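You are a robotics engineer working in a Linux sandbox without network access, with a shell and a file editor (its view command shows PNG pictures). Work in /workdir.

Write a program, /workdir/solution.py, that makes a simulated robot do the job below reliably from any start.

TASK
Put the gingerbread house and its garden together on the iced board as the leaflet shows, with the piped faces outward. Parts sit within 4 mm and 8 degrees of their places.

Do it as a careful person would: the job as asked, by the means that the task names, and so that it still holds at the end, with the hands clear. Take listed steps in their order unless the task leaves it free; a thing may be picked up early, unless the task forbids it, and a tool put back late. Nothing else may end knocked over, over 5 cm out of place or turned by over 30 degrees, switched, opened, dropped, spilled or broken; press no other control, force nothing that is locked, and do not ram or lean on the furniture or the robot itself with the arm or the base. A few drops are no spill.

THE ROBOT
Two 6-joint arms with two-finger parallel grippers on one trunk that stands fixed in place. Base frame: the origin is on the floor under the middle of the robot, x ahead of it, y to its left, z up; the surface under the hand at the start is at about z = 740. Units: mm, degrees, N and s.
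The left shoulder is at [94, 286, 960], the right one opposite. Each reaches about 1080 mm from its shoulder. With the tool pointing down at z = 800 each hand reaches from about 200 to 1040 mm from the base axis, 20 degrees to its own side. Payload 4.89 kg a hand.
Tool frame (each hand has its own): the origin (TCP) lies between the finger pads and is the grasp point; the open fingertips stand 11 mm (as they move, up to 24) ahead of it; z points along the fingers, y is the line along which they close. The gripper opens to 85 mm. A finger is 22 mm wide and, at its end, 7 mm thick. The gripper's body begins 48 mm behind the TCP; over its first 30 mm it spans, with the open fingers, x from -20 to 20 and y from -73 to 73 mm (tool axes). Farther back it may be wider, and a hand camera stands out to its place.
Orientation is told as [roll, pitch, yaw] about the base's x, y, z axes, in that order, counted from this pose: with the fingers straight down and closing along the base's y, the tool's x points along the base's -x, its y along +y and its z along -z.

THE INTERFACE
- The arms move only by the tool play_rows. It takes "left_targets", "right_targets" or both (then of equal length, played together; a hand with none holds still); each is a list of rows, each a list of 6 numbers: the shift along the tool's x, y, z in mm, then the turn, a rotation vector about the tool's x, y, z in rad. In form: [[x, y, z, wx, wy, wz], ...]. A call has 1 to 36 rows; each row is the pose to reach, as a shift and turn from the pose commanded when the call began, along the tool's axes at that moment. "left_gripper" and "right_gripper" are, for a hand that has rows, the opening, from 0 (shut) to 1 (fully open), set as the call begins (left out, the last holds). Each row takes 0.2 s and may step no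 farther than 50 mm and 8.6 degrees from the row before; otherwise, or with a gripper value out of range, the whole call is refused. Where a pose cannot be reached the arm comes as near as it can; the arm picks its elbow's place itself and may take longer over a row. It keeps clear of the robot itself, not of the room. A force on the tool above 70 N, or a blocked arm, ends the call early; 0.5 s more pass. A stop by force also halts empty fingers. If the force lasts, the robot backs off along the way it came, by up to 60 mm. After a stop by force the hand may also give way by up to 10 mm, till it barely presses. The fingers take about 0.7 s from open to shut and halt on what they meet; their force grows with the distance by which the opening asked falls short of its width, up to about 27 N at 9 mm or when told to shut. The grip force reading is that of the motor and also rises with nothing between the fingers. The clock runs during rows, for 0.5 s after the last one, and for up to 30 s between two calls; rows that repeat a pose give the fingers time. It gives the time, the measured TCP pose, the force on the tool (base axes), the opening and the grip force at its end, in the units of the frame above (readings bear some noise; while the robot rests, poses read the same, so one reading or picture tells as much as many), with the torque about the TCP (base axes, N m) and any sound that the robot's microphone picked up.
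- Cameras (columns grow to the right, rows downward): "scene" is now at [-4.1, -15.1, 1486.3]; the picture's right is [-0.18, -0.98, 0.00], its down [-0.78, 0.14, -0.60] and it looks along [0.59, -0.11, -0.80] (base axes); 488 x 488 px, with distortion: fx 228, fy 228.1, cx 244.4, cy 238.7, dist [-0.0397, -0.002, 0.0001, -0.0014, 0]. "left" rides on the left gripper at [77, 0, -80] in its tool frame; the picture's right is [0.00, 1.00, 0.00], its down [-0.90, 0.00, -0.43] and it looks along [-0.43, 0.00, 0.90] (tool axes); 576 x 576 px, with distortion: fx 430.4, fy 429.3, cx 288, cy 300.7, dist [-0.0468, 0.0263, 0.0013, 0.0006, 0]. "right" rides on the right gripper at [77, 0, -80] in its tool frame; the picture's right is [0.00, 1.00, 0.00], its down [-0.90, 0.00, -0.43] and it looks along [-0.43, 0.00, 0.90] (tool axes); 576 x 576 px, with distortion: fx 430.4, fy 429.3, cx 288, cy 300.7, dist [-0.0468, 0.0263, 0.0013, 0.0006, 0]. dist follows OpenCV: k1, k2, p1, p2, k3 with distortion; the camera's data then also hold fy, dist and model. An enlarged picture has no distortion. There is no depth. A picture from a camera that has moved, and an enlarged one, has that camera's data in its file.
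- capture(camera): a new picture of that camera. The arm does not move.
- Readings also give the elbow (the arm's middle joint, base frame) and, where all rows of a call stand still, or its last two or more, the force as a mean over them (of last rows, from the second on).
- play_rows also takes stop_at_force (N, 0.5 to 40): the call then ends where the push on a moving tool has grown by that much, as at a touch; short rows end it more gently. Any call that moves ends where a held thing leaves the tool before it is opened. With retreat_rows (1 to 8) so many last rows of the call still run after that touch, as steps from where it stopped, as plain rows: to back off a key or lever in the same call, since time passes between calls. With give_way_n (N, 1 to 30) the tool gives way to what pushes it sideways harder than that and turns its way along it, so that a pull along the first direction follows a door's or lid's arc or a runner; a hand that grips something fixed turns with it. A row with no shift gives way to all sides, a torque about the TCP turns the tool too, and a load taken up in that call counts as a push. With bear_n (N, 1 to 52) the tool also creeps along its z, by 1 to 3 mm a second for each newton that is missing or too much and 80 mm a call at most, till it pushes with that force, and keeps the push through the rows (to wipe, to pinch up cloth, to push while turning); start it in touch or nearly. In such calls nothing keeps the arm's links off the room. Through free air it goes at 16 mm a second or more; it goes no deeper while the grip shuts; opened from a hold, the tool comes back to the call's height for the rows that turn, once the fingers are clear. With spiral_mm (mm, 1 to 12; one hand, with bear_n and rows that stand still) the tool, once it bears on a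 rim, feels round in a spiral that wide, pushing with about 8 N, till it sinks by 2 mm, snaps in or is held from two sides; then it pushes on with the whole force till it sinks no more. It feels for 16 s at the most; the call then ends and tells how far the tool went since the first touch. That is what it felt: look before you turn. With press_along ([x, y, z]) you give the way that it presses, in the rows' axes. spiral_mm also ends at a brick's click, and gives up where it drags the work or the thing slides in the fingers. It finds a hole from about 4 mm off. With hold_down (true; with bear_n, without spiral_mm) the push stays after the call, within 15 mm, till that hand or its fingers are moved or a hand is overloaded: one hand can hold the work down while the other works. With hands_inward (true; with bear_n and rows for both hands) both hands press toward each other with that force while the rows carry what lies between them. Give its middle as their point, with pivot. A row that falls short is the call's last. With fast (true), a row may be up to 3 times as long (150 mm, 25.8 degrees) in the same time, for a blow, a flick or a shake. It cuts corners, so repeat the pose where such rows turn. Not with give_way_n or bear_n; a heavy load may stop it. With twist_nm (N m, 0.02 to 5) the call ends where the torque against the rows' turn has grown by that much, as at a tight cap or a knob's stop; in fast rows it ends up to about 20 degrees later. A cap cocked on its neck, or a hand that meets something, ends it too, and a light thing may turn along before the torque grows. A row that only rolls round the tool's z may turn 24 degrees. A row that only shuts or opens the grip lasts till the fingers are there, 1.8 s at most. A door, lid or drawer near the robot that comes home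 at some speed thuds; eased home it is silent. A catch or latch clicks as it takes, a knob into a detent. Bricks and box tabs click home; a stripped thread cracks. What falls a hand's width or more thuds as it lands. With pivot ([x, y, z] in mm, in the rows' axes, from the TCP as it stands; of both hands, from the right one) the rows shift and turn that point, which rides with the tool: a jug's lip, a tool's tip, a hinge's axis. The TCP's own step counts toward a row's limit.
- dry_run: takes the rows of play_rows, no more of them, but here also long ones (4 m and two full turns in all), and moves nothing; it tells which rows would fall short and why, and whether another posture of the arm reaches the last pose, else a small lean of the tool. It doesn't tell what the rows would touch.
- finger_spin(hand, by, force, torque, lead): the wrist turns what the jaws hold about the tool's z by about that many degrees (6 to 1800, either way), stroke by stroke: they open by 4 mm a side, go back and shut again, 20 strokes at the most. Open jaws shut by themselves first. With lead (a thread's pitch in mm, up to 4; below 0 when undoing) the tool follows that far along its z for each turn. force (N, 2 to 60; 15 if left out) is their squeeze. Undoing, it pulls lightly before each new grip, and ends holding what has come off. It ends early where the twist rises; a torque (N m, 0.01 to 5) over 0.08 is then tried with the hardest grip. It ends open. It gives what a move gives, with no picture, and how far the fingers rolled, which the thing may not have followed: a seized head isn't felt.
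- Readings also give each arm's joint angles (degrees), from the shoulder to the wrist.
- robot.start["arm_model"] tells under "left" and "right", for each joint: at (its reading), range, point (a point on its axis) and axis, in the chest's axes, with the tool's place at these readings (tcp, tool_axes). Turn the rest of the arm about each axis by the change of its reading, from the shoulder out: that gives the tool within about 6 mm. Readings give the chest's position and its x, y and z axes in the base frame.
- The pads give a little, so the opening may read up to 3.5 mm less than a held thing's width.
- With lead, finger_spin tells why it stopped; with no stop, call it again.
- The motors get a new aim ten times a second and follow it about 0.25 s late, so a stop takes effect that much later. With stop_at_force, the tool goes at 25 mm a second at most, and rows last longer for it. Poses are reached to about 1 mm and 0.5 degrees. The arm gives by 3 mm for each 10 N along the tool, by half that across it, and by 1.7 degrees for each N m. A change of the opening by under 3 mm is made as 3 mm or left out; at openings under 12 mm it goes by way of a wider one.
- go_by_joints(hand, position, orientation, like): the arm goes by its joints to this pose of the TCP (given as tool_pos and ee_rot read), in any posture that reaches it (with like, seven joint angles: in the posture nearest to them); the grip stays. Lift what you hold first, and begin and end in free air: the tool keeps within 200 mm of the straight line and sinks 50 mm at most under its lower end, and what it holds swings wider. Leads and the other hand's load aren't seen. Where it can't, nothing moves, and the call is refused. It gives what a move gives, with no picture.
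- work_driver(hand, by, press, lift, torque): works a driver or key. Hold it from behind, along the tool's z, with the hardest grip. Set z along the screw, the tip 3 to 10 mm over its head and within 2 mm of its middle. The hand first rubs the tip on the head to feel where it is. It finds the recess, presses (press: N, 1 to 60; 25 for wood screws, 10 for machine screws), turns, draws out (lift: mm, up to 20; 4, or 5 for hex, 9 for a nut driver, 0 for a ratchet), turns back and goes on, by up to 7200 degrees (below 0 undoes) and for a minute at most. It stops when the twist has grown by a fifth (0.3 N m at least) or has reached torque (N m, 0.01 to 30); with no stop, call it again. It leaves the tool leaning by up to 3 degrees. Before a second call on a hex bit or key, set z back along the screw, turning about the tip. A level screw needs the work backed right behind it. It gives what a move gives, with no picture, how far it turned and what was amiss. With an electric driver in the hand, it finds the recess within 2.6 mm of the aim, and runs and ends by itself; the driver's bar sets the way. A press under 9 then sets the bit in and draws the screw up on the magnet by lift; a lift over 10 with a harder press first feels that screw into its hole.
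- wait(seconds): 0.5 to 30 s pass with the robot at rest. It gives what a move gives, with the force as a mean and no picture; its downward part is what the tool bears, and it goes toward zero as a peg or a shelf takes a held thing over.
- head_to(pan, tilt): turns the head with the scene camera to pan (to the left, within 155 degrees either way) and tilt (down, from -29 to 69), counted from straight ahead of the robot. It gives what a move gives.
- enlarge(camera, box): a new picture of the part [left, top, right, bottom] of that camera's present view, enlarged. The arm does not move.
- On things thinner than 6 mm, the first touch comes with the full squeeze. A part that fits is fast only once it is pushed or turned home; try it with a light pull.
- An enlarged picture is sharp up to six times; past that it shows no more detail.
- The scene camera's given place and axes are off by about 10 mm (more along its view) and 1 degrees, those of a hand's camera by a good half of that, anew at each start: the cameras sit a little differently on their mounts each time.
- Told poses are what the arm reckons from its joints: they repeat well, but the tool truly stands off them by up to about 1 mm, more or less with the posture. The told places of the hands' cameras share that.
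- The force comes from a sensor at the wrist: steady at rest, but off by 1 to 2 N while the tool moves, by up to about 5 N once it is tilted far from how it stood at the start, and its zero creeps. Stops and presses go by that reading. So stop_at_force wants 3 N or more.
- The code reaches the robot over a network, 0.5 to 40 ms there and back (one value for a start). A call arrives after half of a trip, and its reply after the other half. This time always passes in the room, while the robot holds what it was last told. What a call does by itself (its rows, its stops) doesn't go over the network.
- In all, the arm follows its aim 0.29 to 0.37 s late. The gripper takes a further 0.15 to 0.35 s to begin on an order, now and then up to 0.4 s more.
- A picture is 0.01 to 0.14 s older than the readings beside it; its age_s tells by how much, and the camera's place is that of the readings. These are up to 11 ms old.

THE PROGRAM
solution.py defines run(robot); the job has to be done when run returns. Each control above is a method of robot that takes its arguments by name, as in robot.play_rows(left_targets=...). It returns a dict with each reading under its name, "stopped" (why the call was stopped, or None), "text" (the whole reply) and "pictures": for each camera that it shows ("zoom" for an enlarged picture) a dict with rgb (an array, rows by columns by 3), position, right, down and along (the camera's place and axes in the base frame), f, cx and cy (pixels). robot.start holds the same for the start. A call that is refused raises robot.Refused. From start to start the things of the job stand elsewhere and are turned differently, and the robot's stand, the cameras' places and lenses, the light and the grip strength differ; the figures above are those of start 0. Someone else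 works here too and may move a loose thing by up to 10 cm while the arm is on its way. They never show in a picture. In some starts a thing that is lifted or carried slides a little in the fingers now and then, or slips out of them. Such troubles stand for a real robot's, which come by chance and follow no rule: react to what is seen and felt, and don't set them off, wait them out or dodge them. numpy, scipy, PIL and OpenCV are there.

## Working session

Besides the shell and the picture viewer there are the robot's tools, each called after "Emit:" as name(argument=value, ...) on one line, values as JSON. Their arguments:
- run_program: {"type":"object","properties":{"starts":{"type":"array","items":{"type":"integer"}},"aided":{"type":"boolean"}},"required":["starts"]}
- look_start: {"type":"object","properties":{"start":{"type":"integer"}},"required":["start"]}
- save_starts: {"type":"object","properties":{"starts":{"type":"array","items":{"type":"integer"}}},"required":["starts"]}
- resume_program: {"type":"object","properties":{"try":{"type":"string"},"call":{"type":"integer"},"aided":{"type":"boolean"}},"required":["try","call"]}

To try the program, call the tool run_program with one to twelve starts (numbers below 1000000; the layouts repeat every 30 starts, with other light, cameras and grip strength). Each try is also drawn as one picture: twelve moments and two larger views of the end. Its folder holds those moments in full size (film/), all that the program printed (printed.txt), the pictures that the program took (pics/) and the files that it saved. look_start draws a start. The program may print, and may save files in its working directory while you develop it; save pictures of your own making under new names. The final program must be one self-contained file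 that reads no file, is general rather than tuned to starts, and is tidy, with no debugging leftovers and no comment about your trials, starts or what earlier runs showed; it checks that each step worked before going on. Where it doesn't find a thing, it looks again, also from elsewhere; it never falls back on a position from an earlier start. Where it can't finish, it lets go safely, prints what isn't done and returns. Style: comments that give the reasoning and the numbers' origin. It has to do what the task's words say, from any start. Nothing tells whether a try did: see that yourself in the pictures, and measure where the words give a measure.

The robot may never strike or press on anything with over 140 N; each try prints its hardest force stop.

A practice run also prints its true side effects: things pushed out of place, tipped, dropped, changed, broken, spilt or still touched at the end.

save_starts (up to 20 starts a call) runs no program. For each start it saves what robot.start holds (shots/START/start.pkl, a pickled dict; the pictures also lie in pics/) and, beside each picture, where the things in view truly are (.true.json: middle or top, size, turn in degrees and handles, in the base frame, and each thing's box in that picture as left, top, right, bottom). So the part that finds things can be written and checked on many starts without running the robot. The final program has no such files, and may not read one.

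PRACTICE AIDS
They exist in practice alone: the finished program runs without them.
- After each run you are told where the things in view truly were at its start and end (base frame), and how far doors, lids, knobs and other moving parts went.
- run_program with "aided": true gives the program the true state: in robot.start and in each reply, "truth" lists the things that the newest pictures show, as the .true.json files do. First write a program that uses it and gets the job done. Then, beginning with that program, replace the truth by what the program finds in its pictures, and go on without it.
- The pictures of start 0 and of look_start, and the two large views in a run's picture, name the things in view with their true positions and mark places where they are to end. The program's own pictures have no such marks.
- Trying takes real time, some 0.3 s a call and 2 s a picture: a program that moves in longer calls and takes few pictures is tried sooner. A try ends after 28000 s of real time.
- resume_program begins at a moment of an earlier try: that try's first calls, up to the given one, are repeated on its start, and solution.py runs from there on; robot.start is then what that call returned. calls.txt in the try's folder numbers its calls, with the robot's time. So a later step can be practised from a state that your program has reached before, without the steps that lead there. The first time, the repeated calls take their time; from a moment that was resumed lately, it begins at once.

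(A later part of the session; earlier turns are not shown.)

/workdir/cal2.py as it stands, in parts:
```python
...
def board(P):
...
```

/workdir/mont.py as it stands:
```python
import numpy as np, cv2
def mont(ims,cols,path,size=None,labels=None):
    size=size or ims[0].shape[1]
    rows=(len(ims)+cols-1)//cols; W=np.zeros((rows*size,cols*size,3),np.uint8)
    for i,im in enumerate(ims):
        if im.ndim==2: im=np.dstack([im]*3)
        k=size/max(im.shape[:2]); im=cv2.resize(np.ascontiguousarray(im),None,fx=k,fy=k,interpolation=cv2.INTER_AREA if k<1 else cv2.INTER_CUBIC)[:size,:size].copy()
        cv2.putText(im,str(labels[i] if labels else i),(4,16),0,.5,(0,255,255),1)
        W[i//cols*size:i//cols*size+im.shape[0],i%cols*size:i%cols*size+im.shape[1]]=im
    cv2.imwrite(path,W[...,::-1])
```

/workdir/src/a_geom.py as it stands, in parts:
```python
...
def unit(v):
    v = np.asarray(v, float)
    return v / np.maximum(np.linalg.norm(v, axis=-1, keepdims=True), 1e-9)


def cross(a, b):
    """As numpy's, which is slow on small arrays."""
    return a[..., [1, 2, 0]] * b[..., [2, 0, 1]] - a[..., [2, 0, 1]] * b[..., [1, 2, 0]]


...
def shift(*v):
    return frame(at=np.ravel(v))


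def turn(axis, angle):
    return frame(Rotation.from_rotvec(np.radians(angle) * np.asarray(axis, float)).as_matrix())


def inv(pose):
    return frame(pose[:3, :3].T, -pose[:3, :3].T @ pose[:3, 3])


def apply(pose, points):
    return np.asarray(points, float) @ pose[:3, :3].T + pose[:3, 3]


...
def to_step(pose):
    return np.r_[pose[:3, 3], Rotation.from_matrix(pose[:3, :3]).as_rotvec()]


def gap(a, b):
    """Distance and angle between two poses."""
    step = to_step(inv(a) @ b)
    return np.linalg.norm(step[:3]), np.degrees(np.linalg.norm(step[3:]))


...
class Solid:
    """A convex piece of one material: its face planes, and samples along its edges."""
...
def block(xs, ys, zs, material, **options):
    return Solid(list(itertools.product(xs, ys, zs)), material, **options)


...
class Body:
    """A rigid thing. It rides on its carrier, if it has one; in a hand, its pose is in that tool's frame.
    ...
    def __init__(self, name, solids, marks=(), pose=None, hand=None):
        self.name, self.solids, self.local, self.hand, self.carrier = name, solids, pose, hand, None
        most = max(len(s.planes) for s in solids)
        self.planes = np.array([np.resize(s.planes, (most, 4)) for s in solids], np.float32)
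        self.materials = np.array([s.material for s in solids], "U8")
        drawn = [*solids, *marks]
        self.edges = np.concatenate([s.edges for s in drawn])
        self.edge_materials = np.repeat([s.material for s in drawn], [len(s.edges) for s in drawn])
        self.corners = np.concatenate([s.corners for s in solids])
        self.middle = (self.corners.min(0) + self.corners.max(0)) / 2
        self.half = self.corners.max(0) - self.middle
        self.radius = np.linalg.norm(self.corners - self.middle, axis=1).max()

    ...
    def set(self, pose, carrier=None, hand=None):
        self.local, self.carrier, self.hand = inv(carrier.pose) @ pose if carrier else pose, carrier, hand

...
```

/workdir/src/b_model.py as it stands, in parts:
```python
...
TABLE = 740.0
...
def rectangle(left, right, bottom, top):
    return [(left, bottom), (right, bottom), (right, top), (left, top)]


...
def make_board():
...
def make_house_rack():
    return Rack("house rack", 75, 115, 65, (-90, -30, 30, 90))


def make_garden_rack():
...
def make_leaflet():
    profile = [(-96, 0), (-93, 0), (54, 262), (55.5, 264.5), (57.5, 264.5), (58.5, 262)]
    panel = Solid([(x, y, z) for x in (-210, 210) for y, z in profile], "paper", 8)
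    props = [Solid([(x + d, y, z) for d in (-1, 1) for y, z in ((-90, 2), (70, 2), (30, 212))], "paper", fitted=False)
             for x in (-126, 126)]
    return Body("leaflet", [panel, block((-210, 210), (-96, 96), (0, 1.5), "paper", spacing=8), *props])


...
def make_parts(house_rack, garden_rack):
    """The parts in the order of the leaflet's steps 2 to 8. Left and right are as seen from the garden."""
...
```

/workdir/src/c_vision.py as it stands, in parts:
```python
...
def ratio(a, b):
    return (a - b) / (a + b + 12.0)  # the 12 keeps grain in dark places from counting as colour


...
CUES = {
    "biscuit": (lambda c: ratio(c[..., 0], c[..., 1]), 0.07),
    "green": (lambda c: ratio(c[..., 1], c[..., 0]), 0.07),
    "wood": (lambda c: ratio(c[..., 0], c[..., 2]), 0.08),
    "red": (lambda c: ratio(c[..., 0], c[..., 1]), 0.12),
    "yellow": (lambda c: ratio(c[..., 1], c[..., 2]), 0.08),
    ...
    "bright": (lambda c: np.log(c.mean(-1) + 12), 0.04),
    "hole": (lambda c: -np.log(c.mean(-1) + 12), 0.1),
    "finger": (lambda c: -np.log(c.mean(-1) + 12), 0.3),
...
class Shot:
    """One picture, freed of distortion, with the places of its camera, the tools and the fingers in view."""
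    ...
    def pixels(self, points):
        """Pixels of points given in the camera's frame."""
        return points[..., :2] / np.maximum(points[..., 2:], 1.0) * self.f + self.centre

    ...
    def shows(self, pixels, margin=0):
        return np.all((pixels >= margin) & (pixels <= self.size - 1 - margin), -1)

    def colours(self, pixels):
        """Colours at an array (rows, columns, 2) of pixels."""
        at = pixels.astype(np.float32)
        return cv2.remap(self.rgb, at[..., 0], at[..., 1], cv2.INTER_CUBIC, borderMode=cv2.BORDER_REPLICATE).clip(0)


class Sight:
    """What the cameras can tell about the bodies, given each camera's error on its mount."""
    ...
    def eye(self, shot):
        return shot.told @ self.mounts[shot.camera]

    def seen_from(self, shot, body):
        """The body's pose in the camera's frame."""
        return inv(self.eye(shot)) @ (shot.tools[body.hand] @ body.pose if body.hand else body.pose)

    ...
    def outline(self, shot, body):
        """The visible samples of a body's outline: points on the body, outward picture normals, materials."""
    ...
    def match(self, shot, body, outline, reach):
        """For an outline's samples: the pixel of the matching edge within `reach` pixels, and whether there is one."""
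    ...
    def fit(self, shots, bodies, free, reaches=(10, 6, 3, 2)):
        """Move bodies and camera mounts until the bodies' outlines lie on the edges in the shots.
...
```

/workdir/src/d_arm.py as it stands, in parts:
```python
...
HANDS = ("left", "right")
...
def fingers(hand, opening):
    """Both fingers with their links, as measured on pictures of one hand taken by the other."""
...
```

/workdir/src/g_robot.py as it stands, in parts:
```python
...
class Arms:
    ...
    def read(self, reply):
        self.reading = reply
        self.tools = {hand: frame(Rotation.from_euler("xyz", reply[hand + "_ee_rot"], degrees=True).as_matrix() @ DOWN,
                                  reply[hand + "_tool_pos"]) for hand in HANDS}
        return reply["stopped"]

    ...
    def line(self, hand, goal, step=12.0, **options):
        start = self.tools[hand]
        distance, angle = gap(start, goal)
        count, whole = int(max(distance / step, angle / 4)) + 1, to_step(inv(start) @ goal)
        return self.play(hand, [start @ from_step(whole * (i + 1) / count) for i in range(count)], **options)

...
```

```bash
cd /workdir; cat > dev.py <<'E'
import glob,pickle,os,sys,json,time
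for _f in sorted(glob.glob('/workdir/src/*.py')): exec(compile(open(_f).read(),_f,'exec'))
from mont import mont
np.set_printoptions(suppress=True,precision=2,linewidth=170)
def draw(sight,shot,bodies=None,scale=2,reach=2,gam=.8,box=None):
    box=np.array(box if box is not None else [0,0,*shot.size])
    im=cv2.resize((255*(shot.rgb.clip(0,255)/255)**gam).astype('u1')[box[1]:box[3],box[0]:box[2]],None,fx=scale,fy=scale,interpolation=cv2.INTER_CUBIC)
    for b in sight.bodies if bodies is None else bodies:
        if b.pose is None or not len(b.edges): continue
        p,n,t,f=sight.match(shot,b,sight.outline(shot,b),reach);px=shot.pixels(apply(sight.seen_from(shot,b),p))
        for a,ok in zip(px,f):
            c=tuple(int(v) for v in ((a-box[:2]+.5)*scale-.5)*16);cv2.circle(im,c,12,(0,255,255) if ok else (255,0,255),-1,cv2.LINE_AA,4)
    return im
def unpack(d):
    s=Shot.__new__(Shot);s.camera=d['camera'];s.told=d['told'];s.f=d['f'];s.centre=d['centre'];s.rgb=d['rgb'].astype('f4');s.size=np.array(s.rgb.shape[1::-1]);s.tools=d['tools']
    s.fingers=[fingers(s.camera,min(round(d['w']),85))] if s.camera in HANDS else []
    return s
def survey(s):
    return [unpack(d) for d in pickle.load(open(sorted(glob.glob(f'/workdir/runs/*_start{s}/survey.pkl'))[-1],'rb'))]
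def truth(s):
    T={}
    for c in('scene','left','right'):
        for t in json.load(open(f'/workdir/shots/{s%30}/pics/000_{c}.true.json'))['things']: T[t['name'],tuple(t['centre'])]=t
    return list(T.values())
def world(s):
    T=truth(s);P=lambda t:shift(*t['centre'][:2],740)@turn(Z,t['yaw'])
    K=board,A,B,leaf=[make_board(),make_house_rack(),make_garden_rack(),make_leaflet()];PARTS=make_parts(A,B)
    board.set(P([t for t in T if t['name'][:4]=='iced'][0]))
    l=[t for t in T if t['name']=='leaflet'];leaf.set(P(l[0] if l else dict(centre=[980,-53],yaw=-141)))
    A.set(P([t for t in T if t['name']=='door gable'][0])@shift(0,-30,0))
    a,b=[[t for t in T if t['name'].startswith(k)][0] for k in('tall','short')]
    B.set(P(dict(centre=(np.array(a['centre'])+b['centre'])/2,yaw=a['yaw'])))
    for p in PARTS[-2:]:
        t=[t for t in T if t['name']==p.name]
        if t: t=t[0];p.truth=t;p.set(shift(t['centre'])@turn(Z,t['yaw']-90)@turn(Y,t['tilt'])@shift(0,0,30-11.5))
    return K,PARTS
SV=[2,10,22,26,6,19,28,24,27,9]
E
cat > t.py <<'E'
from dev import *
ims=[]
for s in SV:
    sh=survey(s);ims+=[sh[0].rgb.astype('u1'),sh[3].rgb.astype('u1')]
mont(ims,5,'pics/a.png',400,[s for s in SV for _ in (0,1)])
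ims=[]
for s,p in((22,(1022,124,742)),(26,(931,38,754)),(27,(719,117,754)),(9,(781,238,754))):
    for sh in survey(s)[:2]:
        c=sh.pixels(apply(inv(sh.told),p)).astype(int);ims.append(sh.rgb[c[1]-45:c[1]+45,c[0]-45:c[0]+45].astype('u1'))
mont(ims,4,'pics/b.png',360)
E
python3 t.py
```

```text
(no output)
```

View /workdir/pics/a.png

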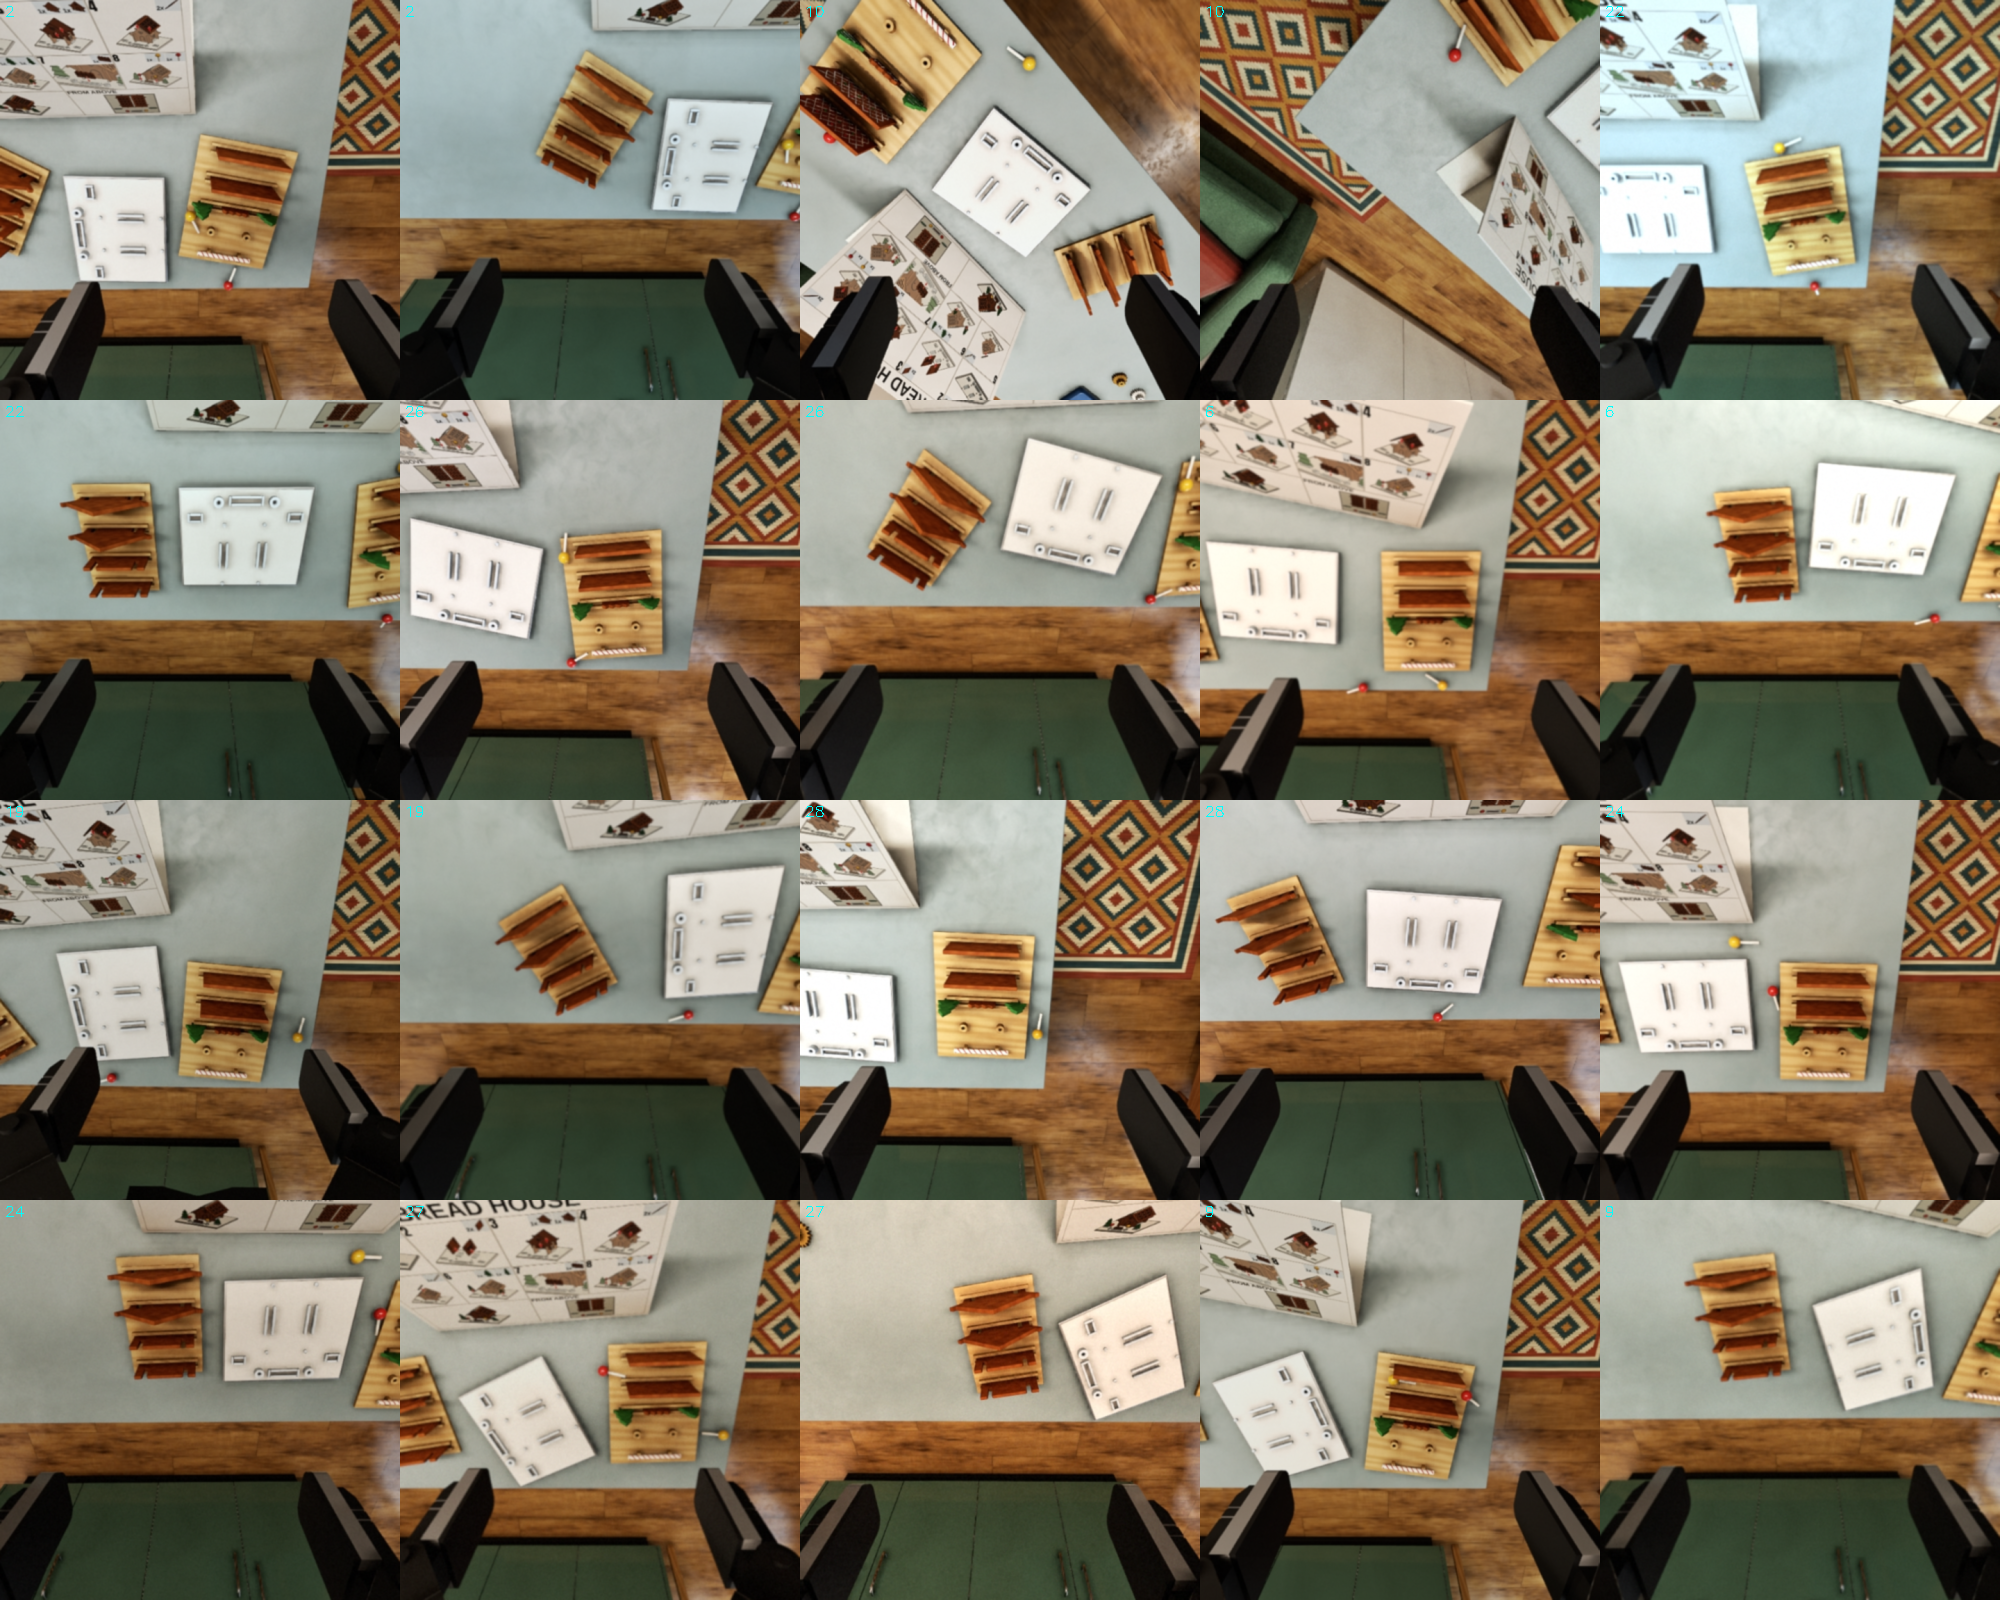

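View /workdir/pics/b.png

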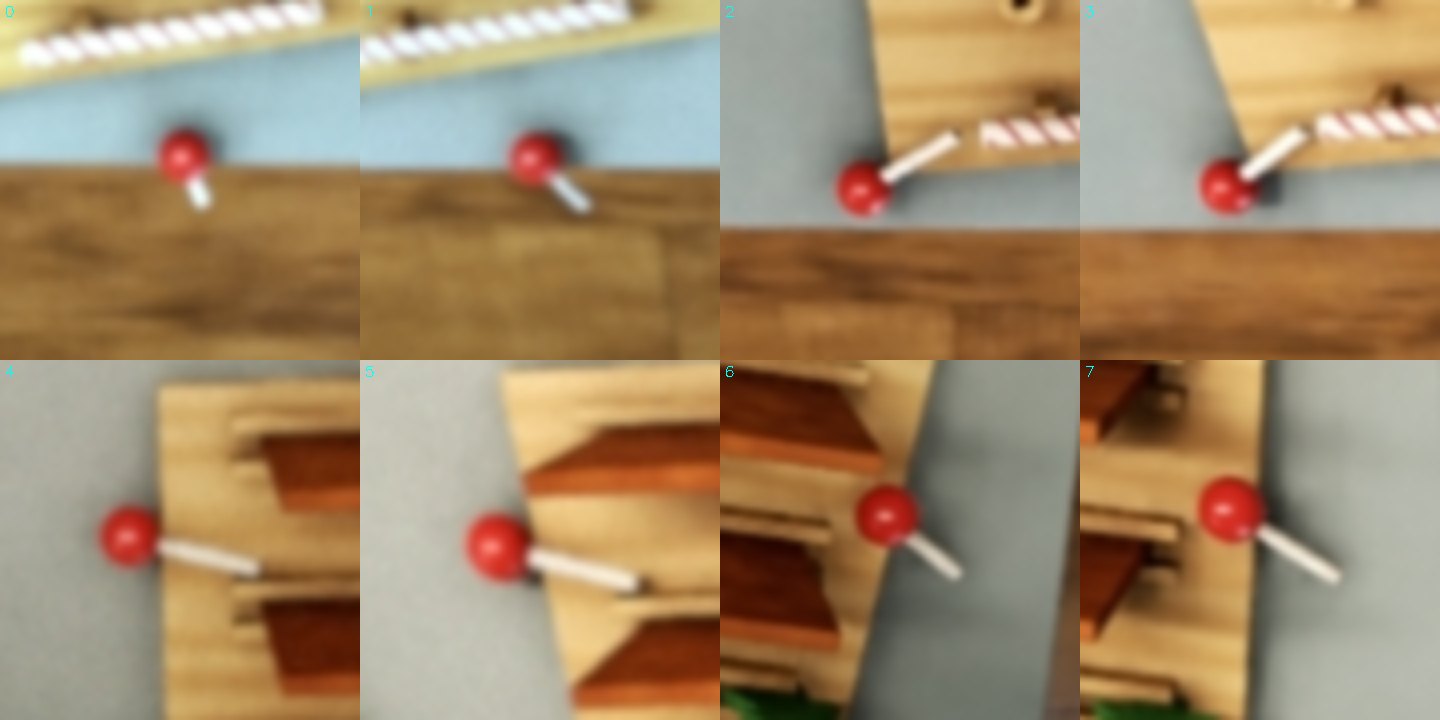

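```bash
cd /workdir; cat > t.py <<'E'
from dev import *
for s in SV:
    K,P=world(s);S=Sight(K+P);out={}
    for sh in survey(s)[0:4:2]:
        def col(b,pts):
            px=sh.pixels(apply(S.seen_from(sh,b),pts));px=px[sh.shows(px,3)]
            return np.median(sh.colours(px[None])[0],0).round().astype(int).tolist() if len(px) else None
        o=[col(K[0],[(x,y,16) for x in(-100,-80,80,100) for y in(0,40,80)]),col(K[0],[(x,y,0) for x in(-145,145) for y in(-80,0,80)]+[(x,y,0) for y in(-120,120) for x in(-80,0,80)]),
           col(K[3],[(x,-96+z*.57,z) for x in(-195,195) for z in range(20,250,20)]),col(K[2],[(x,y,10) for x in(-85,85,0) for y in(-90,-30,-60)])]
        for p in P[-2:]:
            if p.pose is not None: o.append(col(p,[(x,y,z) for x in(-4,0,4) for y in(-4,0,4) for z in(-4,0,4)]))
        o.append(col(P[4],[(x,-3.5,z) for x in(-40,0,40) for z in(50,70,85)]))
        print(s,sh.camera[0],*o)
E
python3 t.py
```

```text
2 l [234, 232, 226] [154, 162, 155] [202, 196, 188] [188, 149, 81] [170, 79, 58] [221, 186, 67] [157, 73, 30]
2 r [217, 227, 228] [121, 135, 131] [187, 193, 188] [187, 160, 99] [146, 88, 51] [189, 170, 62] [143, 83, 38]
10 l [242, 244, 238] [171, 174, 167] [218, 209, 199] [220, 187, 123] [196, 70, 39] [234, 197, 49] [78, 47, 32]
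10 r [222, 229, 224] [171, 179, 173] [191, 186, 176] [195, 165, 101] [180, 59, 51] [103, 101, 63] [166, 89, 37]
22 l [254, 254, 255] [180, 215, 225] [223, 250, 254] [215, 200, 131] [243, 231, 102] [147, 69, 25]
22 r [227, 233, 226] [131, 143, 135] [208, 213, 201] [187, 158, 92] [229, 194, 51] [124, 53, 17]
26 l [249, 243, 237] [150, 154, 147] [216, 208, 202] [202, 157, 91] [203, 160, 63] [137, 80, 33]
26 r [230, 221, 209] [123, 125, 113] [185, 174, 160] [188, 149, 87] [207, 162, 42] [97, 32, 4]
6 l [255, 251, 235] [169, 170, 155] [225, 207, 189] [204, 151, 83] [213, 65, 54] [233, 181, 66] [109, 35, 5]
6 r [250, 244, 231] [133, 141, 130] [225, 219, 205] [200, 159, 91] [189, 60, 42] [17, 14, 10] [157, 73, 28]
19 l [212, 208, 200] [134, 140, 131] [185, 180, 171] [175, 140, 83] [165, 65, 55] [175, 131, 33] [104, 39, 13]
19 r [218, 212, 202] [105, 112, 105] [192, 186, 174] [181, 142, 81] [159, 36, 27] [136, 93, 29] [107, 43, 10]
28 l [255, 254, 255] [161, 170, 162] [228, 223, 211] [225, 185, 110] [58, 51, 44] [155, 153, 142] [191, 96, 40]
28 r [226, 216, 209] [125, 129, 120] [198, 186, 176] [184, 138, 77] [188, 43, 35] [126, 122, 113] [142, 64, 22]
24 l [255, 249, 240] [165, 165, 152] [214, 202, 188] [197, 145, 78] [183, 44, 35] [226, 176, 51] [96, 28, 3]
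24 r [214, 202, 187] [119, 116, 103] [180, 167, 150] [185, 137, 73] [143, 29, 15] [185, 147, 44] [78, 22, 2]
27 l [226, 218, 204] [153, 154, 140] [201, 189, 172] [172, 128, 69] [190, 44, 33] [182, 130, 39] [90, 28, 3]
27 r [239, 219, 196] [136, 133, 117] [211, 191, 170] [200, 146, 80] [205, 45, 33] None [102, 29, 4]
9 l [230, 228, 217] [153, 155, 143] [205, 197, 182] [192, 152, 83] [176, 38, 28] [217, 175, 53] [103, 34, 5]
9 r [247, 240, 224] [143, 149, 137] [223, 214, 197] [210, 163, 91] [163, 85, 65] [185, 134, 37] [171, 109, 51]
```

```bash
cd /workdir; python3 - <<'E'
import re
p='src/c_vision.py';s=open(p).read()
s=s.replace('''    "hole": (lambda''','''    "paper": (lambda c: ratio(c[..., 0], c[..., 1]) + 0.1 * np.log(c.mean(-1) + 12), 0.012),
    "hole": (lambda''')
open(p,'w').write(s)
E
cat > src/f_find.py <<'E'


# ------------------------------------------------------------------- searching
# To find a thing anywhere, the pictures are mapped onto level planes over all that the arms can reach.

CELL = 4.0
PLANE = np.stack(np.meshgrid(np.arange(150, 1250, CELL), np.arange(-850, 850, CELL), 0, indexing="ij"), -1)[:, :, 0]


def plan_view(sight, shot, height):
    """The colours of a shot on the level plane at a height over the table, and where they are valid."""
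    pixels = shot.pixels(apply(inv(sight.eye(shot)), PLANE + Z * (TABLE + height))).clip(-9, 9999).astype(np.float32)
    valid = np.ones(shot.size[::-1], np.uint8)
    for solid in (solid for body in shot.fingers for solid in body.solids):
        corners = shot.pixels(apply(sight.seen_from(shot, shot.fingers[0]), solid.corners)).clip(-9999, 9999)
        cv2.fillConvexPoly(valid, cv2.convexHull(corners.astype(np.int32)), 0)
    valid = cv2.erode(valid, np.ones((21, 21), np.uint8), borderValue=0)
    return shot.colours(pixels), cv2.remap(valid, pixels[..., 0], pixels[..., 1], cv2.INTER_NEAREST)


def slopes(sight, shots, material, height):
    """Per cell of a plane, the direction in which a material's cue rises, as a vector up to 1 long."""
    feature, least = CUES[material]
    total, count = np.zeros((*PLANE.shape[:2], 2), np.float32), 0.3
    for shot in shots:
        colours, valid = plan_view(sight, shot, height)
        slope = np.stack(np.gradient(cv2.GaussianBlur(feature(colours), (0, 0), 1.2)), -1) * valid[..., None]
        total += slope / np.sqrt(np.sum(slope ** 2, -1, keepdims=True) + (least / 3) ** 2)
        count = count + valid[..., None]
    return cv2.GaussianBlur((total / count).astype(np.float32), (0, 0), 0.8)


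def peaks(scores, count, apart):
    """The indices of the highest points of a map that lie some cells apart."""
    scores = scores.copy()
    for _ in range(count):
        i, j = np.unravel_index(scores.argmax(), scores.shape)
        yield i, j
        scores[max(i - apart, 0):i + apart + 1, max(j - apart, 0):j + apart + 1] = -np.inf


def likely_poses(sight, shots, body, count=3):
    """Poses on the table at which the edges of a body's first piece lie on steps of its material's cue."""
    solid = body.marks[0] if body.name == "board" else body.solids[0]
    point, along, first, second = np.moveaxis(solid.edges, 1, 0)
    outward = (first + second) * (1, 1, 0)
    upper = (np.maximum(first[:, 2], second[:, 2]) > 0.4) & (np.linalg.norm(outward, axis=1) > 0.3)
    every = max(1, upper.sum() // 50)
    point, outward = point[upper][::every], unit(outward[upper][::every])
    heights = np.where(point[:, 2] < 20, point[:, 2].round(-1), (point[:, 2] / 24).round() * 24)
    rim = int(np.linalg.norm(point[:, :2], axis=1).max() / CELL) + 2
    maps = {h: np.pad(slopes(sight, shots, solid.material, h), ((rim, rim), (rim, rim), (0, 0))).transpose(2, 0, 1).copy()
            for h in set(heights)}
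    rows, columns = PLANE.shape[:2]
    angles = np.arange(0, 360, 4)
    scores = np.zeros((len(angles), *PLANE[::2, ::2].shape[:2]), np.float32)
    for score, angle in zip(scores, angles):
        cells = (apply(turn(Z, angle), point) / CELL).round().astype(int) + rim
        for (i, j, _), (x, y, _), h in zip(cells, apply(turn(Z, angle), outward).tolist(), heights):
            slope = maps[h][:, i:i + rows:2, j:j + columns:2]
            score -= x * slope[0] + y * slope[1]
    return [(shift(PLANE[2 * i, 2 * j] + Z * TABLE) @ turn(Z, angles[scores[:, i, j].argmax()]),scores[:,i,j].max()/len(point))
            for i, j in peaks(scores.max(0), count, 4)]
E
sed -i 's/self.name, self.solids, self.local, self.hand, self.carrier = name, solids, pose, hand, None/self.name, self.solids, self.marks = name, solids, marks\n        self.local, self.hand, self.carrier = pose, hand, None/' src/a_geom.py
cat > t.py <<'E'
from dev import *
for s in SV:
    K,P=world(s);S=Sight([]);sh=survey(s)[:4];t0=time.time();o=[]
    for b in K:
        c=likely_poses(S,sh,b);o.append(' '.join('%.0f/%.0f:%.2f'%(gap(p,b.pose)[0],gap(p,b.pose)[1],v) for p,v in c))
    print(s,' | '.join(o),'%.1f'%(time.time()-t0))
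E
export OMP_NUM_THREADS=1 OPENBLAS_NUM_THREADS=1; python3 t.py
```

```text
2 4/178:0.67 108/2:0.46 71/2:0.39 | 2/179:0.70 529/161:0.51 522/81:0.48 | 4/1:0.72 49/89:0.44 51/89:0.40 | 590/3:0.26 6/1:0.26 577/3:0.26 1.8
10 7/179:0.71 482/173:0.48 434/7:0.48 | 4/1:0.65 862/67:0.43 61/93:0.39 | 8/179:0.52 617/21:0.39 668/67:0.36 | 433/173:0.28 406/169:0.26 562/175:0.26 1.9
22 5/2:0.74 38/178:0.51 47/90:0.45 | 5/178:0.65 621/170:0.58 573/10:0.55 | 2/1:0.76 56/91:0.46 81/179:0.44 | 574/3:0.28 581/3:0.28 336/7:0.26 1.8
26 5/179:0.72 347/15:0.52 286/169:0.48 | 25/179:0.67 611/137:0.49 581/41:0.48 | 4/179:0.70 319/95:0.42 74/179:0.41 | 614/1:0.29 598/3:0.28 644/1:0.28 1.9
6 7/1:0.72 79/5:0.45 370/177:0.44 | 6/2:0.68 590/178:0.52 569/86:0.49 | 4/1:0.68 53/89:0.42 78/179:0.41 | 281/171:0.28 295/171:0.27 343/163:0.26 2.2
19 9/1:0.77 47/1:0.49 341/175:0.46 | 5/1:0.69 540/35:0.55 589/145:0.55 | 2/179:0.76 79/179:0.45 52/89:0.44 | 556/4:0.27 569/4:0.26 254/180:0.26 2.1
28 6/178:0.70 292/2:0.59 347/178:0.56 | 7/2:0.67 57/94:0.52 638/162:0.50 | 5/180:0.78 49/88:0.47 52/92:0.46 | 371/3:0.28 346/1:0.26 579/1:0.23 1.8
24 13/1:0.68 337/3:0.52 61/1:0.51 | 13/0:0.70 534/80:0.52 563/180:0.50 | 11/1:0.69 62/91:0.43 90/177:0.41 | 296/2:0.26 578/2:0.25 293/2:0.24 1.8
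27 2/178:0.72 97/2:0.47 100/178:0.44 | 5/180:0.71 563/172:0.55 515/8:0.49 | 1/0:0.73 63/92:0.45 313/92:0.37 | 345/6:0.29 6/2:0.26 574/2:0.24 1.8
9 13/178:0.64 358/18:0.49 278/170:0.42 | 4/0:0.72 54/92:0.50 572/96:0.49 | 5/2:0.72 53/90:0.40 78/178:0.40 | 564/9:0.23 499/5:0.23 596/13:0.22 1.8
```

```bash
cd /workdir; cat > t.py <<'E'
from dev import *
ims=[]
for s in (2,10,22,6,27,28):
    K,P=world(s);S=Sight([]);sh=survey(s)
    u,v=np.meshgrid(np.arange(-260,260,1.),np.arange(350,-50,-1.));pts=np.stack([u,-96+v*.493,v*.87],-1)
    for k in(0,2,5):
        ims.append(sh[k].colours(sh[k].pixels(apply(S.seen_from(sh[k],K[3]),pts))).clip(0,255).astype('u1'))
W=np.vstack([np.hstack(ims[i:i+3]) for i in range(0,18,3)]);W=np.hstack([W[:1200],W[1200:]]);cv2.imwrite('pics/a.png',cv2.resize(W,None,fx=.62,fy=.62,interpolation=cv2.INTER_AREA)[...,::-1])
E
export OMP_NUM_THREADS=1 OPENBLAS_NUM_THREADS=1; python3 t.py
```

```text
(no output)
```

View /workdir/pics/a.png

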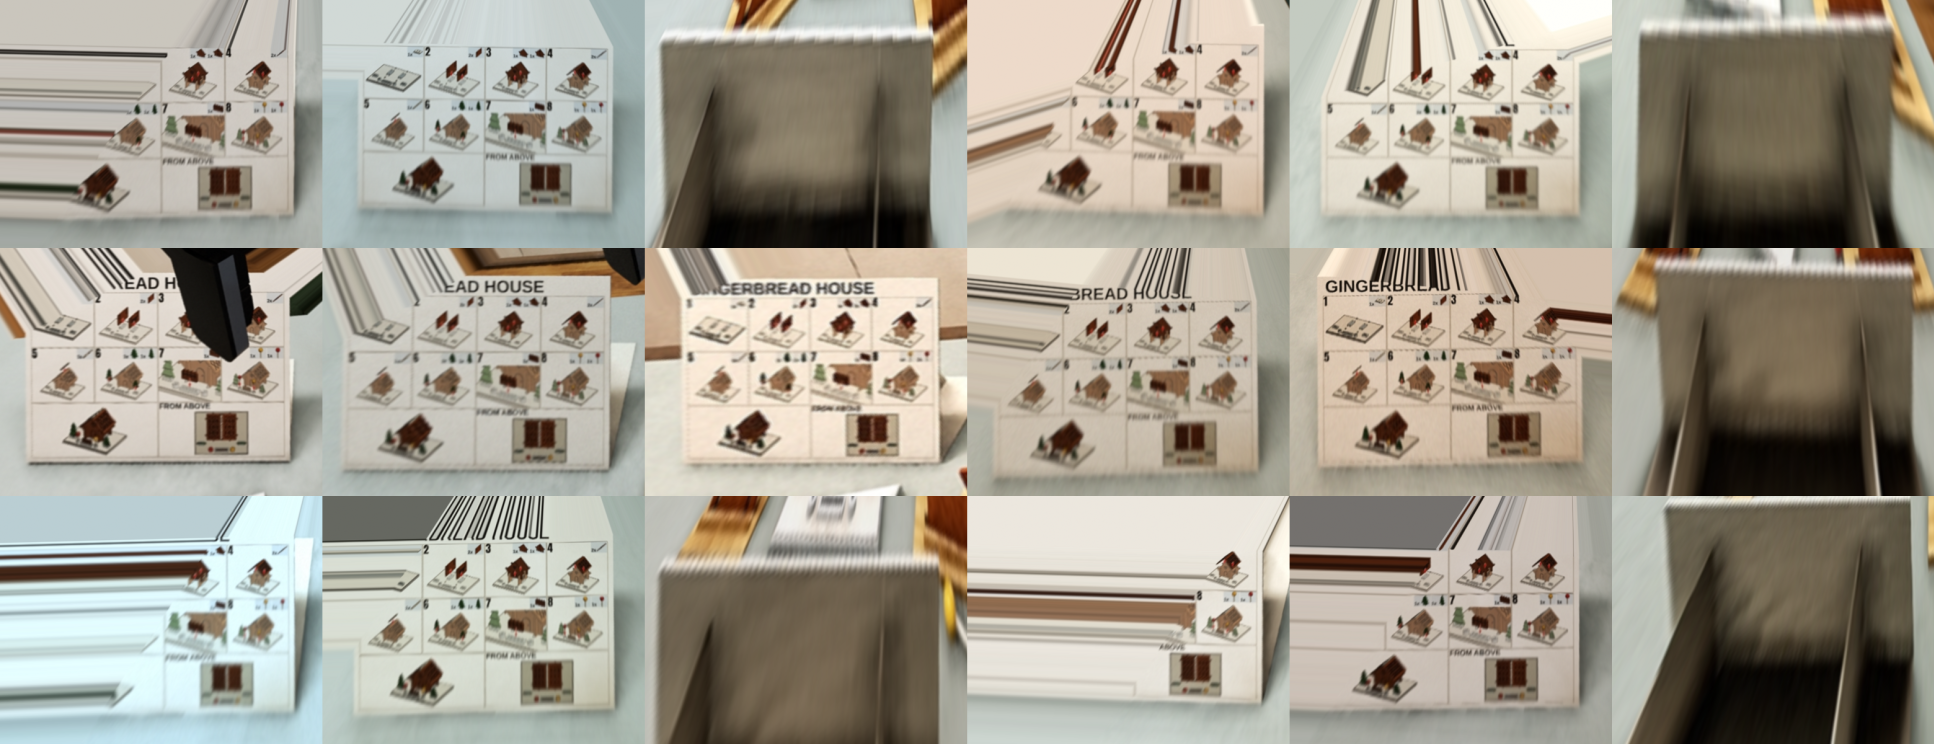

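```bash
cd /workdir; cat > t.py <<'E'
from dev import *
acc=0;n=0
for s in SV:
    K,P=world(s);S=Sight(K+P[:10]);sh=survey(s)[:4];t0=time.time()
    free={b:(.4,.4,0,0,0,.4) for b in K[:3]};free.update({h:(6,6,8,.6,.6,.6) for h in HANDS})
    sc=S.fit(sh,K[:3]+P[:10],free)
    print(s,to_step(S.mounts['left'])*[1,1,1,57,57,57],to_step(S.mounts['right'])*[1,1,1,57,57,57],np.array(list(sc.values())),'%.1f'%(time.time()-t0))
    u,v=np.meshgrid(np.arange(-230,230,.5),np.arange(320,-20,-.5));pts=np.stack([u,-96+v*.497,v*.868],-1)
    for k in(0,2):
        px=sh[k].pixels(apply(S.seen_from(sh[k],K[3]),pts));ok=sh[k].shows(px,5)[...,None]*(s!=10);acc=acc+sh[k].colours(px)*ok;n=n+ok
im=(acc/np.maximum(n,1)).clip(0,255).astype('u1')
for u in range(-200,201,50): cv2.line(im,((u+230)*2,0),((u+230)*2,680),(0,200,255),1)
for v in range(0,301,50): cv2.line(im,(0,(320-v)*2),(920,(320-v)*2),(0,200,255),1)
cv2.imwrite('pics/a.png',im[...,::-1])
E
export OMP_NUM_THREADS=1 OPENBLAS_NUM_THREADS=1; python3 t.py
```

```text
2 [-4.52 -2.74  1.81 -0.49 -0.12  0.61] [-3.12  2.81 -9.58 -0.52  0.36 -0.25] [0.9  0.96 0.96 0.98 0.91 0.9  0.94 0.99 0.95 0.92 0.95 0.95 0.92] 1.2
10 [-3.21  0.25  3.7   0.28  0.17  0.31] [-4.23 -0.9   7.23 -0.02 -0.37 -0.2 ] [0.91 0.97 0.97 0.91 0.93 0.89 0.91 0.86 0.91 0.95 0.93 0.88 0.81] 1.1
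22 [-4.7   4.83 -7.44  0.13  0.07 -0.05] [ 0.93  4.38 -3.    0.04 -0.26  0.21] [0.86 0.96 0.94 0.95 0.94 0.91 0.85 0.92 0.89 0.95 0.95 0.92 0.82] 1.1
26 [ 2.18  7.58  2.34  0.07 -0.02 -0.24] [1.76 5.44 3.63 0.52 0.45 0.  ] [0.9  0.92 0.91 0.93 0.99 0.91 0.92 0.92 0.72 0.95 0.95 0.93 0.84] 1.0
6 [-5.5   2.99  3.12  0.22  0.04 -0.08] [ 3.97  2.51 -9.58 -0.25 -0.29  0.2 ] [0.81 0.87 0.92 0.94 0.94 0.94 0.89 0.96 0.84 0.93 0.91 0.92 0.91] 1.1
19 [ -0.6    8.37 -11.5    0.38  -0.01  -0.8 ] [ 0.71  5.04 10.11  0.26 -0.17 -0.04] [0.89 0.99 0.91 0.9  0.96 0.82 0.91 0.97 0.96 0.95 0.96 0.95 0.9 ] 1.1
28 [-1.76  3.07  3.77 -0.25  0.11 -0.65] [ 3.22  3.74  4.58 -0.09 -0.1   0.39] [0.87 1.   0.97 0.96 0.94 0.95 0.8  0.99 0.82 0.95 0.94 0.95 0.91] 1.0
24 [-0.56  3.48 -0.71  0.78  0.18  0.09] [ 6.9   1.74  3.72  0.08  0.24 -0.  ] [0.89 1.   0.93 0.96 0.95 0.92 0.8  0.97 0.92 0.93 0.94 0.94 0.91] 1.1
27 [  2.11   2.71 -11.86   0.31  -0.07   0.1 ] [ 0.83 -2.93  4.56 -0.37  0.01  0.05] [0.87 0.92 0.95 0.96 0.97 0.95 0.94 0.93 0.84 0.93 0.95 0.93 0.9 ] 1.0
9 [-0.16  0.85  0.38 -0.1  -0.28  0.14] [ 2.25  3.58 -1.13 -0.47 -0.32  0.36] [0.89 0.99 0.93 0.96 0.94 0.91 0.78 0.96 0.95 0.94 0.93 0.94 0.87] 1.0
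```

View /workdir/pics/a.png

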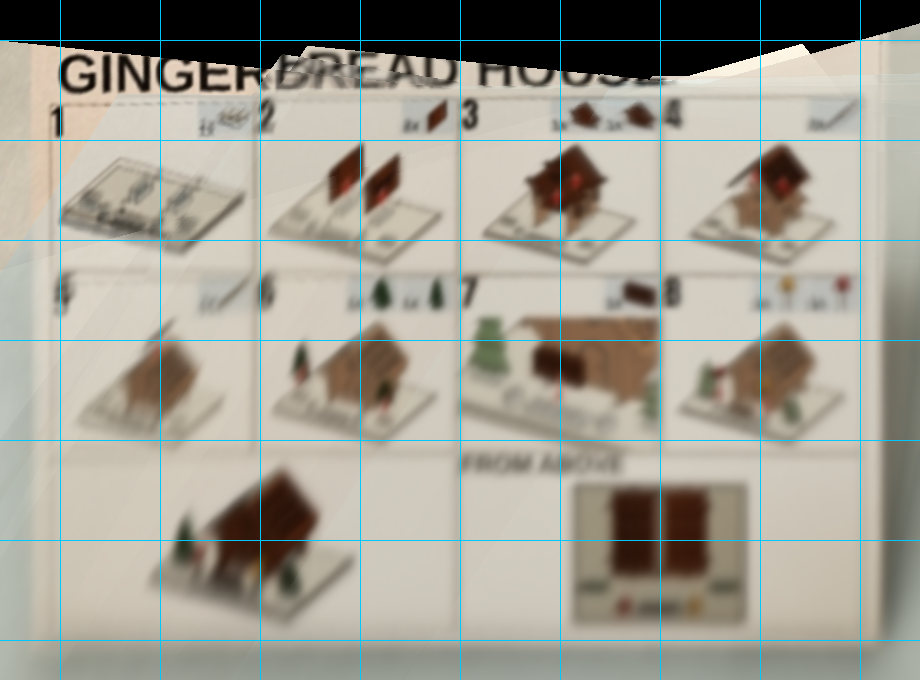

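```bash
cd /workdir; python3 - <<'E'
p='src/c_vision.py';s=open(p).read()
s=s.replace('''    "paper": (lambda c: ratio(c[..., 0], c[..., 1]) + 0.1 * np.log(c.mean(-1) + 12), 0.012),
''','''    "ink": (lambda c: -np.log(c[..., 2] + 12), 0.15),
''')
open(p,'w').write(s)
p='src/b_model.py';s=open(p).read()
s=s.replace('''    return Body("leaflet", [panel, block((-210, 210), (-96, 96), (0, 1.5), "paper", spacing=8), *props])
''','''    # Its larger pictures, by their places across and up the panel, are easier to see than its edges.
    pictures = [rectangle(56.5, 143.5, 7.5, 78.5), rectangle(32, 98, 127, 161),
                [(-88.5, 86.5), (-70.5, 62), (-77.5, 47.5), (-97.5, 31), (-121, 40), (-126, 55)]]
    pictures += [[(u - 19, v), (u + 3, v + 21), (u + 19, v), (u, v - 20)]
                 for u, v in ((-149, 131), (-45, 138), (158, 138), (54, 227), (157, 227))]
    marks = [Solid([(u, 0.497 * v - 96 - d, 0.868 * v) for u, v in picture for d in (0, 0.02)], "ink", 6)
             for picture in pictures]
    return Body("leaflet", [panel, block((-210, 210), (-96, 96), (0, 1.5), "paper", spacing=8), *props], marks)
''')
open(p,'w').write(s)
p='src/f_find.py';s=open(p).read()
i=s.index('def likely_poses')
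s=s[:i]+'''def likely_poses(sight, shots, body, count=3):
    """Poses on the table at which the edges of a body's plainest material lie on steps of that material's cue."""
    material = {"board": "bright", "leaflet": "ink"}.get(body.name, "wood")
    probes = []
    for solid in (*body.solids, *body.marks):
        for point, along in solid.edges[:, :2] if solid.material == material else ():
            across = unit(np.cross(along, Z))
            probes.append((point, across * np.sign(across @ (point - solid.corners.mean(0)))))
    points, outward = np.moveaxis(np.random.default_rng(0).permutation(probes)[:90], 1, 0)
    heights = (points[:, 2] / 16).round() * 16
    rim = int(np.linalg.norm(points[:, :2], axis=1).max() / CELL) + 2
    maps = {h: np.pad(slopes(sight, shots, material, h), ((0, 0), (rim, rim), (rim, rim))) for h in set(heights)}
    rows, columns = PLANE.shape[:2]
    angles = np.arange(0, 360, 4)
    scores = np.zeros((len(angles), *PLANE[::2, ::2].shape[:2]), np.float32)
    for score, angle in zip(scores, angles):
        cells = (apply(turn(Z, angle), points) / CELL).round().astype(int) + rim
        for (i, j, _), (x, y, _), h in zip(cells, apply(turn(Z, angle), outward).tolist(), heights):
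            slope = maps[h][:, i:i + rows:2, j:j + columns:2]
            score -= x * slope[0] + y * slope[1]
    return [shift(PLANE[2 * i, 2 * j] + Z * TABLE) @ turn(Z, angles[scores[:, i, j].argmax()])
            for i, j in peaks(scores.max(0), count, 4)]


ON_TABLE = (15, 15, 0, 0, 0, 5)  # the spread of a searched pose, as Sight.fit takes it


def find_stand(sight, shots, body):
    """Find the board, a rack or the leaflet anywhere. Returns how well it then matches."""
    seen = [body] + [other for other in sight.bodies if other.carrier is body]
    tried = []
    for pose in likely_poses(sight, shots, body):
        for angle in (0,) if body.name == "leaflet" else (0, 180):
            body.set(pose @ turn(Z, angle))
            tried.append((np.mean(list(sight.fit(shots, seen, {body: ON_TABLE}, (10, 5, 2)).values())), body.pose))
    share, pose = max(tried, key=lambda entry: entry[0])
    body.set(pose)
    print(np.array([t[0] for t in tried]),end='')
    return share
'''
s=s.replace("    return cv2.GaussianBlur((total / count).astype(np.float32), (0, 0), 0.8)","    return cv2.GaussianBlur((total / count).astype(np.float32), (0, 0), 0.8).transpose(2, 0, 1)")
open(p,'w').write(s)
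E
cat > t.py <<'E'
from dev import *
for s in SV:
    K,P=world(s);T=[b.pose for b in K];S=Sight(K+P[:10]);sh=survey(s)[:4];t0=time.time();o=[]
    for b in K: b.set(None)
    for b in K: find_stand(S,sh,b)
    free={b:(5,5,0,0,0,2) for b in K};free.update({h:(6,6,8,.6,.6,.6) for h in HANDS})
    sc=S.fit(sh,K+P[:10],free)
    print('\n',s,' | '.join('%.1f/%.1f:%.2f'%(*gap(p,b.pose),sc[b]) for p,b in zip(T,K)),'%.1f'%(time.time()-t0))
E
export OMP_NUM_THREADS=1 OPENBLAS_NUM_THREADS=1; python3 t.py
```

```text
[0.28 0.59 0.29 0.24 0.3  0.34][0.62 0.29 0.13 0.12 0.11 0.12][0.67 0.36 0.08 0.1  0.11 0.1 ][0.61 0.27 0.3 ]
 2 2.9/0.6:0.92 | 2.7/0.2:0.97 | 3.3/0.0:0.95 | 3.1/0.1:0.74 9.5
[0.23 0.59 0.18 0.16 0.14 0.14][0.75 0.57 0.45 0.41 0.14 0.12][0.29 0.39 0.16 0.12 0.22 0.2 ][0.46 0.23 0.35]
 10 5.4/0.3:0.91 | 5.8/0.2:0.97 | 5.3/0.3:0.97 | 6.0/0.1:0.74 8.4
[0.36 0.79 0.31 0.37 0.22 0.18][0.91 0.39 0.14 0.15 0.14 0.19][0.33 0.63 0.09 0.1  0.08 0.11][0.7  0.25 0.2 ]
 22 1.5/0.2:0.86 | 2.3/0.4:0.93 | 1.9/0.6:0.93 | 2.3/0.2:0.73 8.4
[0.34 0.73 0.28 0.36 0.36 0.29][0.19 0.22 0.14 0.14 0.12 0.08][0.36 0.23 0.11 0.09 0.05 0.05][0.57 0.31 0.23]
 26 6.2/0.1:0.89 | 14.6/179.5:0.66 | 4.8/0.0:0.93 | 6.0/0.3:0.87 8.4
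[0.29 0.65 0.15 0.23 0.3  0.22][0.73 0.33 0.12 0.12 0.12 0.13][0.65 0.32 0.09 0.07 0.1  0.13][0.49 0.25 0.18]
 6 5.4/0.3:0.81 | 3.7/0.2:0.89 | 3.4/0.7:0.94 | 6.8/0.6:0.72 8.5
[0.29 0.69 0.26 0.18 0.28 0.29][0.8  0.48 0.15 0.17 0.17 0.15][0.58 0.31 0.11 0.16 0.08 0.1 ][0.55 0.23 0.18]
 19 1.6/0.2:0.89 | 1.8/0.3:0.99 | 2.7/0.1:0.90 | 2.1/0.5:0.76 8.2
[0.37 0.8  0.34 0.25 0.29 0.23][0.86 0.51 0.12 0.14 0.24 0.21][0.71 0.36 0.12 0.1  0.08 0.1 ][0.64 0.38 0.19]
 28 4.1/0.2:0.88 | 3.0/0.4:1.00 | 2.3/0.0:0.96 | 2.8/0.0:0.78 8.6
[0.31 0.71 0.36 0.43 0.43 0.2 ][0.86 0.38 0.11 0.1  0.13 0.12][0.68 0.33 0.1  0.1  0.11 0.12][0.58 0.16 0.22]
 24 6.4/0.4:0.90 | 6.1/0.1:0.99 | 5.0/0.3:0.93 | 5.4/0.3:0.76 8.4
[0.33 0.76 0.3  0.35 0.34 0.25][0.87 0.3  0.15 0.13 0.18 0.16][0.27 0.56 0.1  0.09 0.18 0.16][0.58 0.23 0.28]
 27 2.4/0.3:0.87 | 3.0/0.4:0.92 | 3.7/0.2:0.94 | 3.5/0.5:0.73 8.4
[0.62 0.33 0.29 0.28 0.31 0.28][0.8  0.39 0.12 0.12 0.19 0.17][0.63 0.32 0.11 0.13 0.16 0.14][0.6  0.22 0.2 ]
 9 2.0/0.0:0.88 | 1.7/0.1:0.99 | 1.6/0.5:0.96 | 2.0/0.4:0.76 7.4
```

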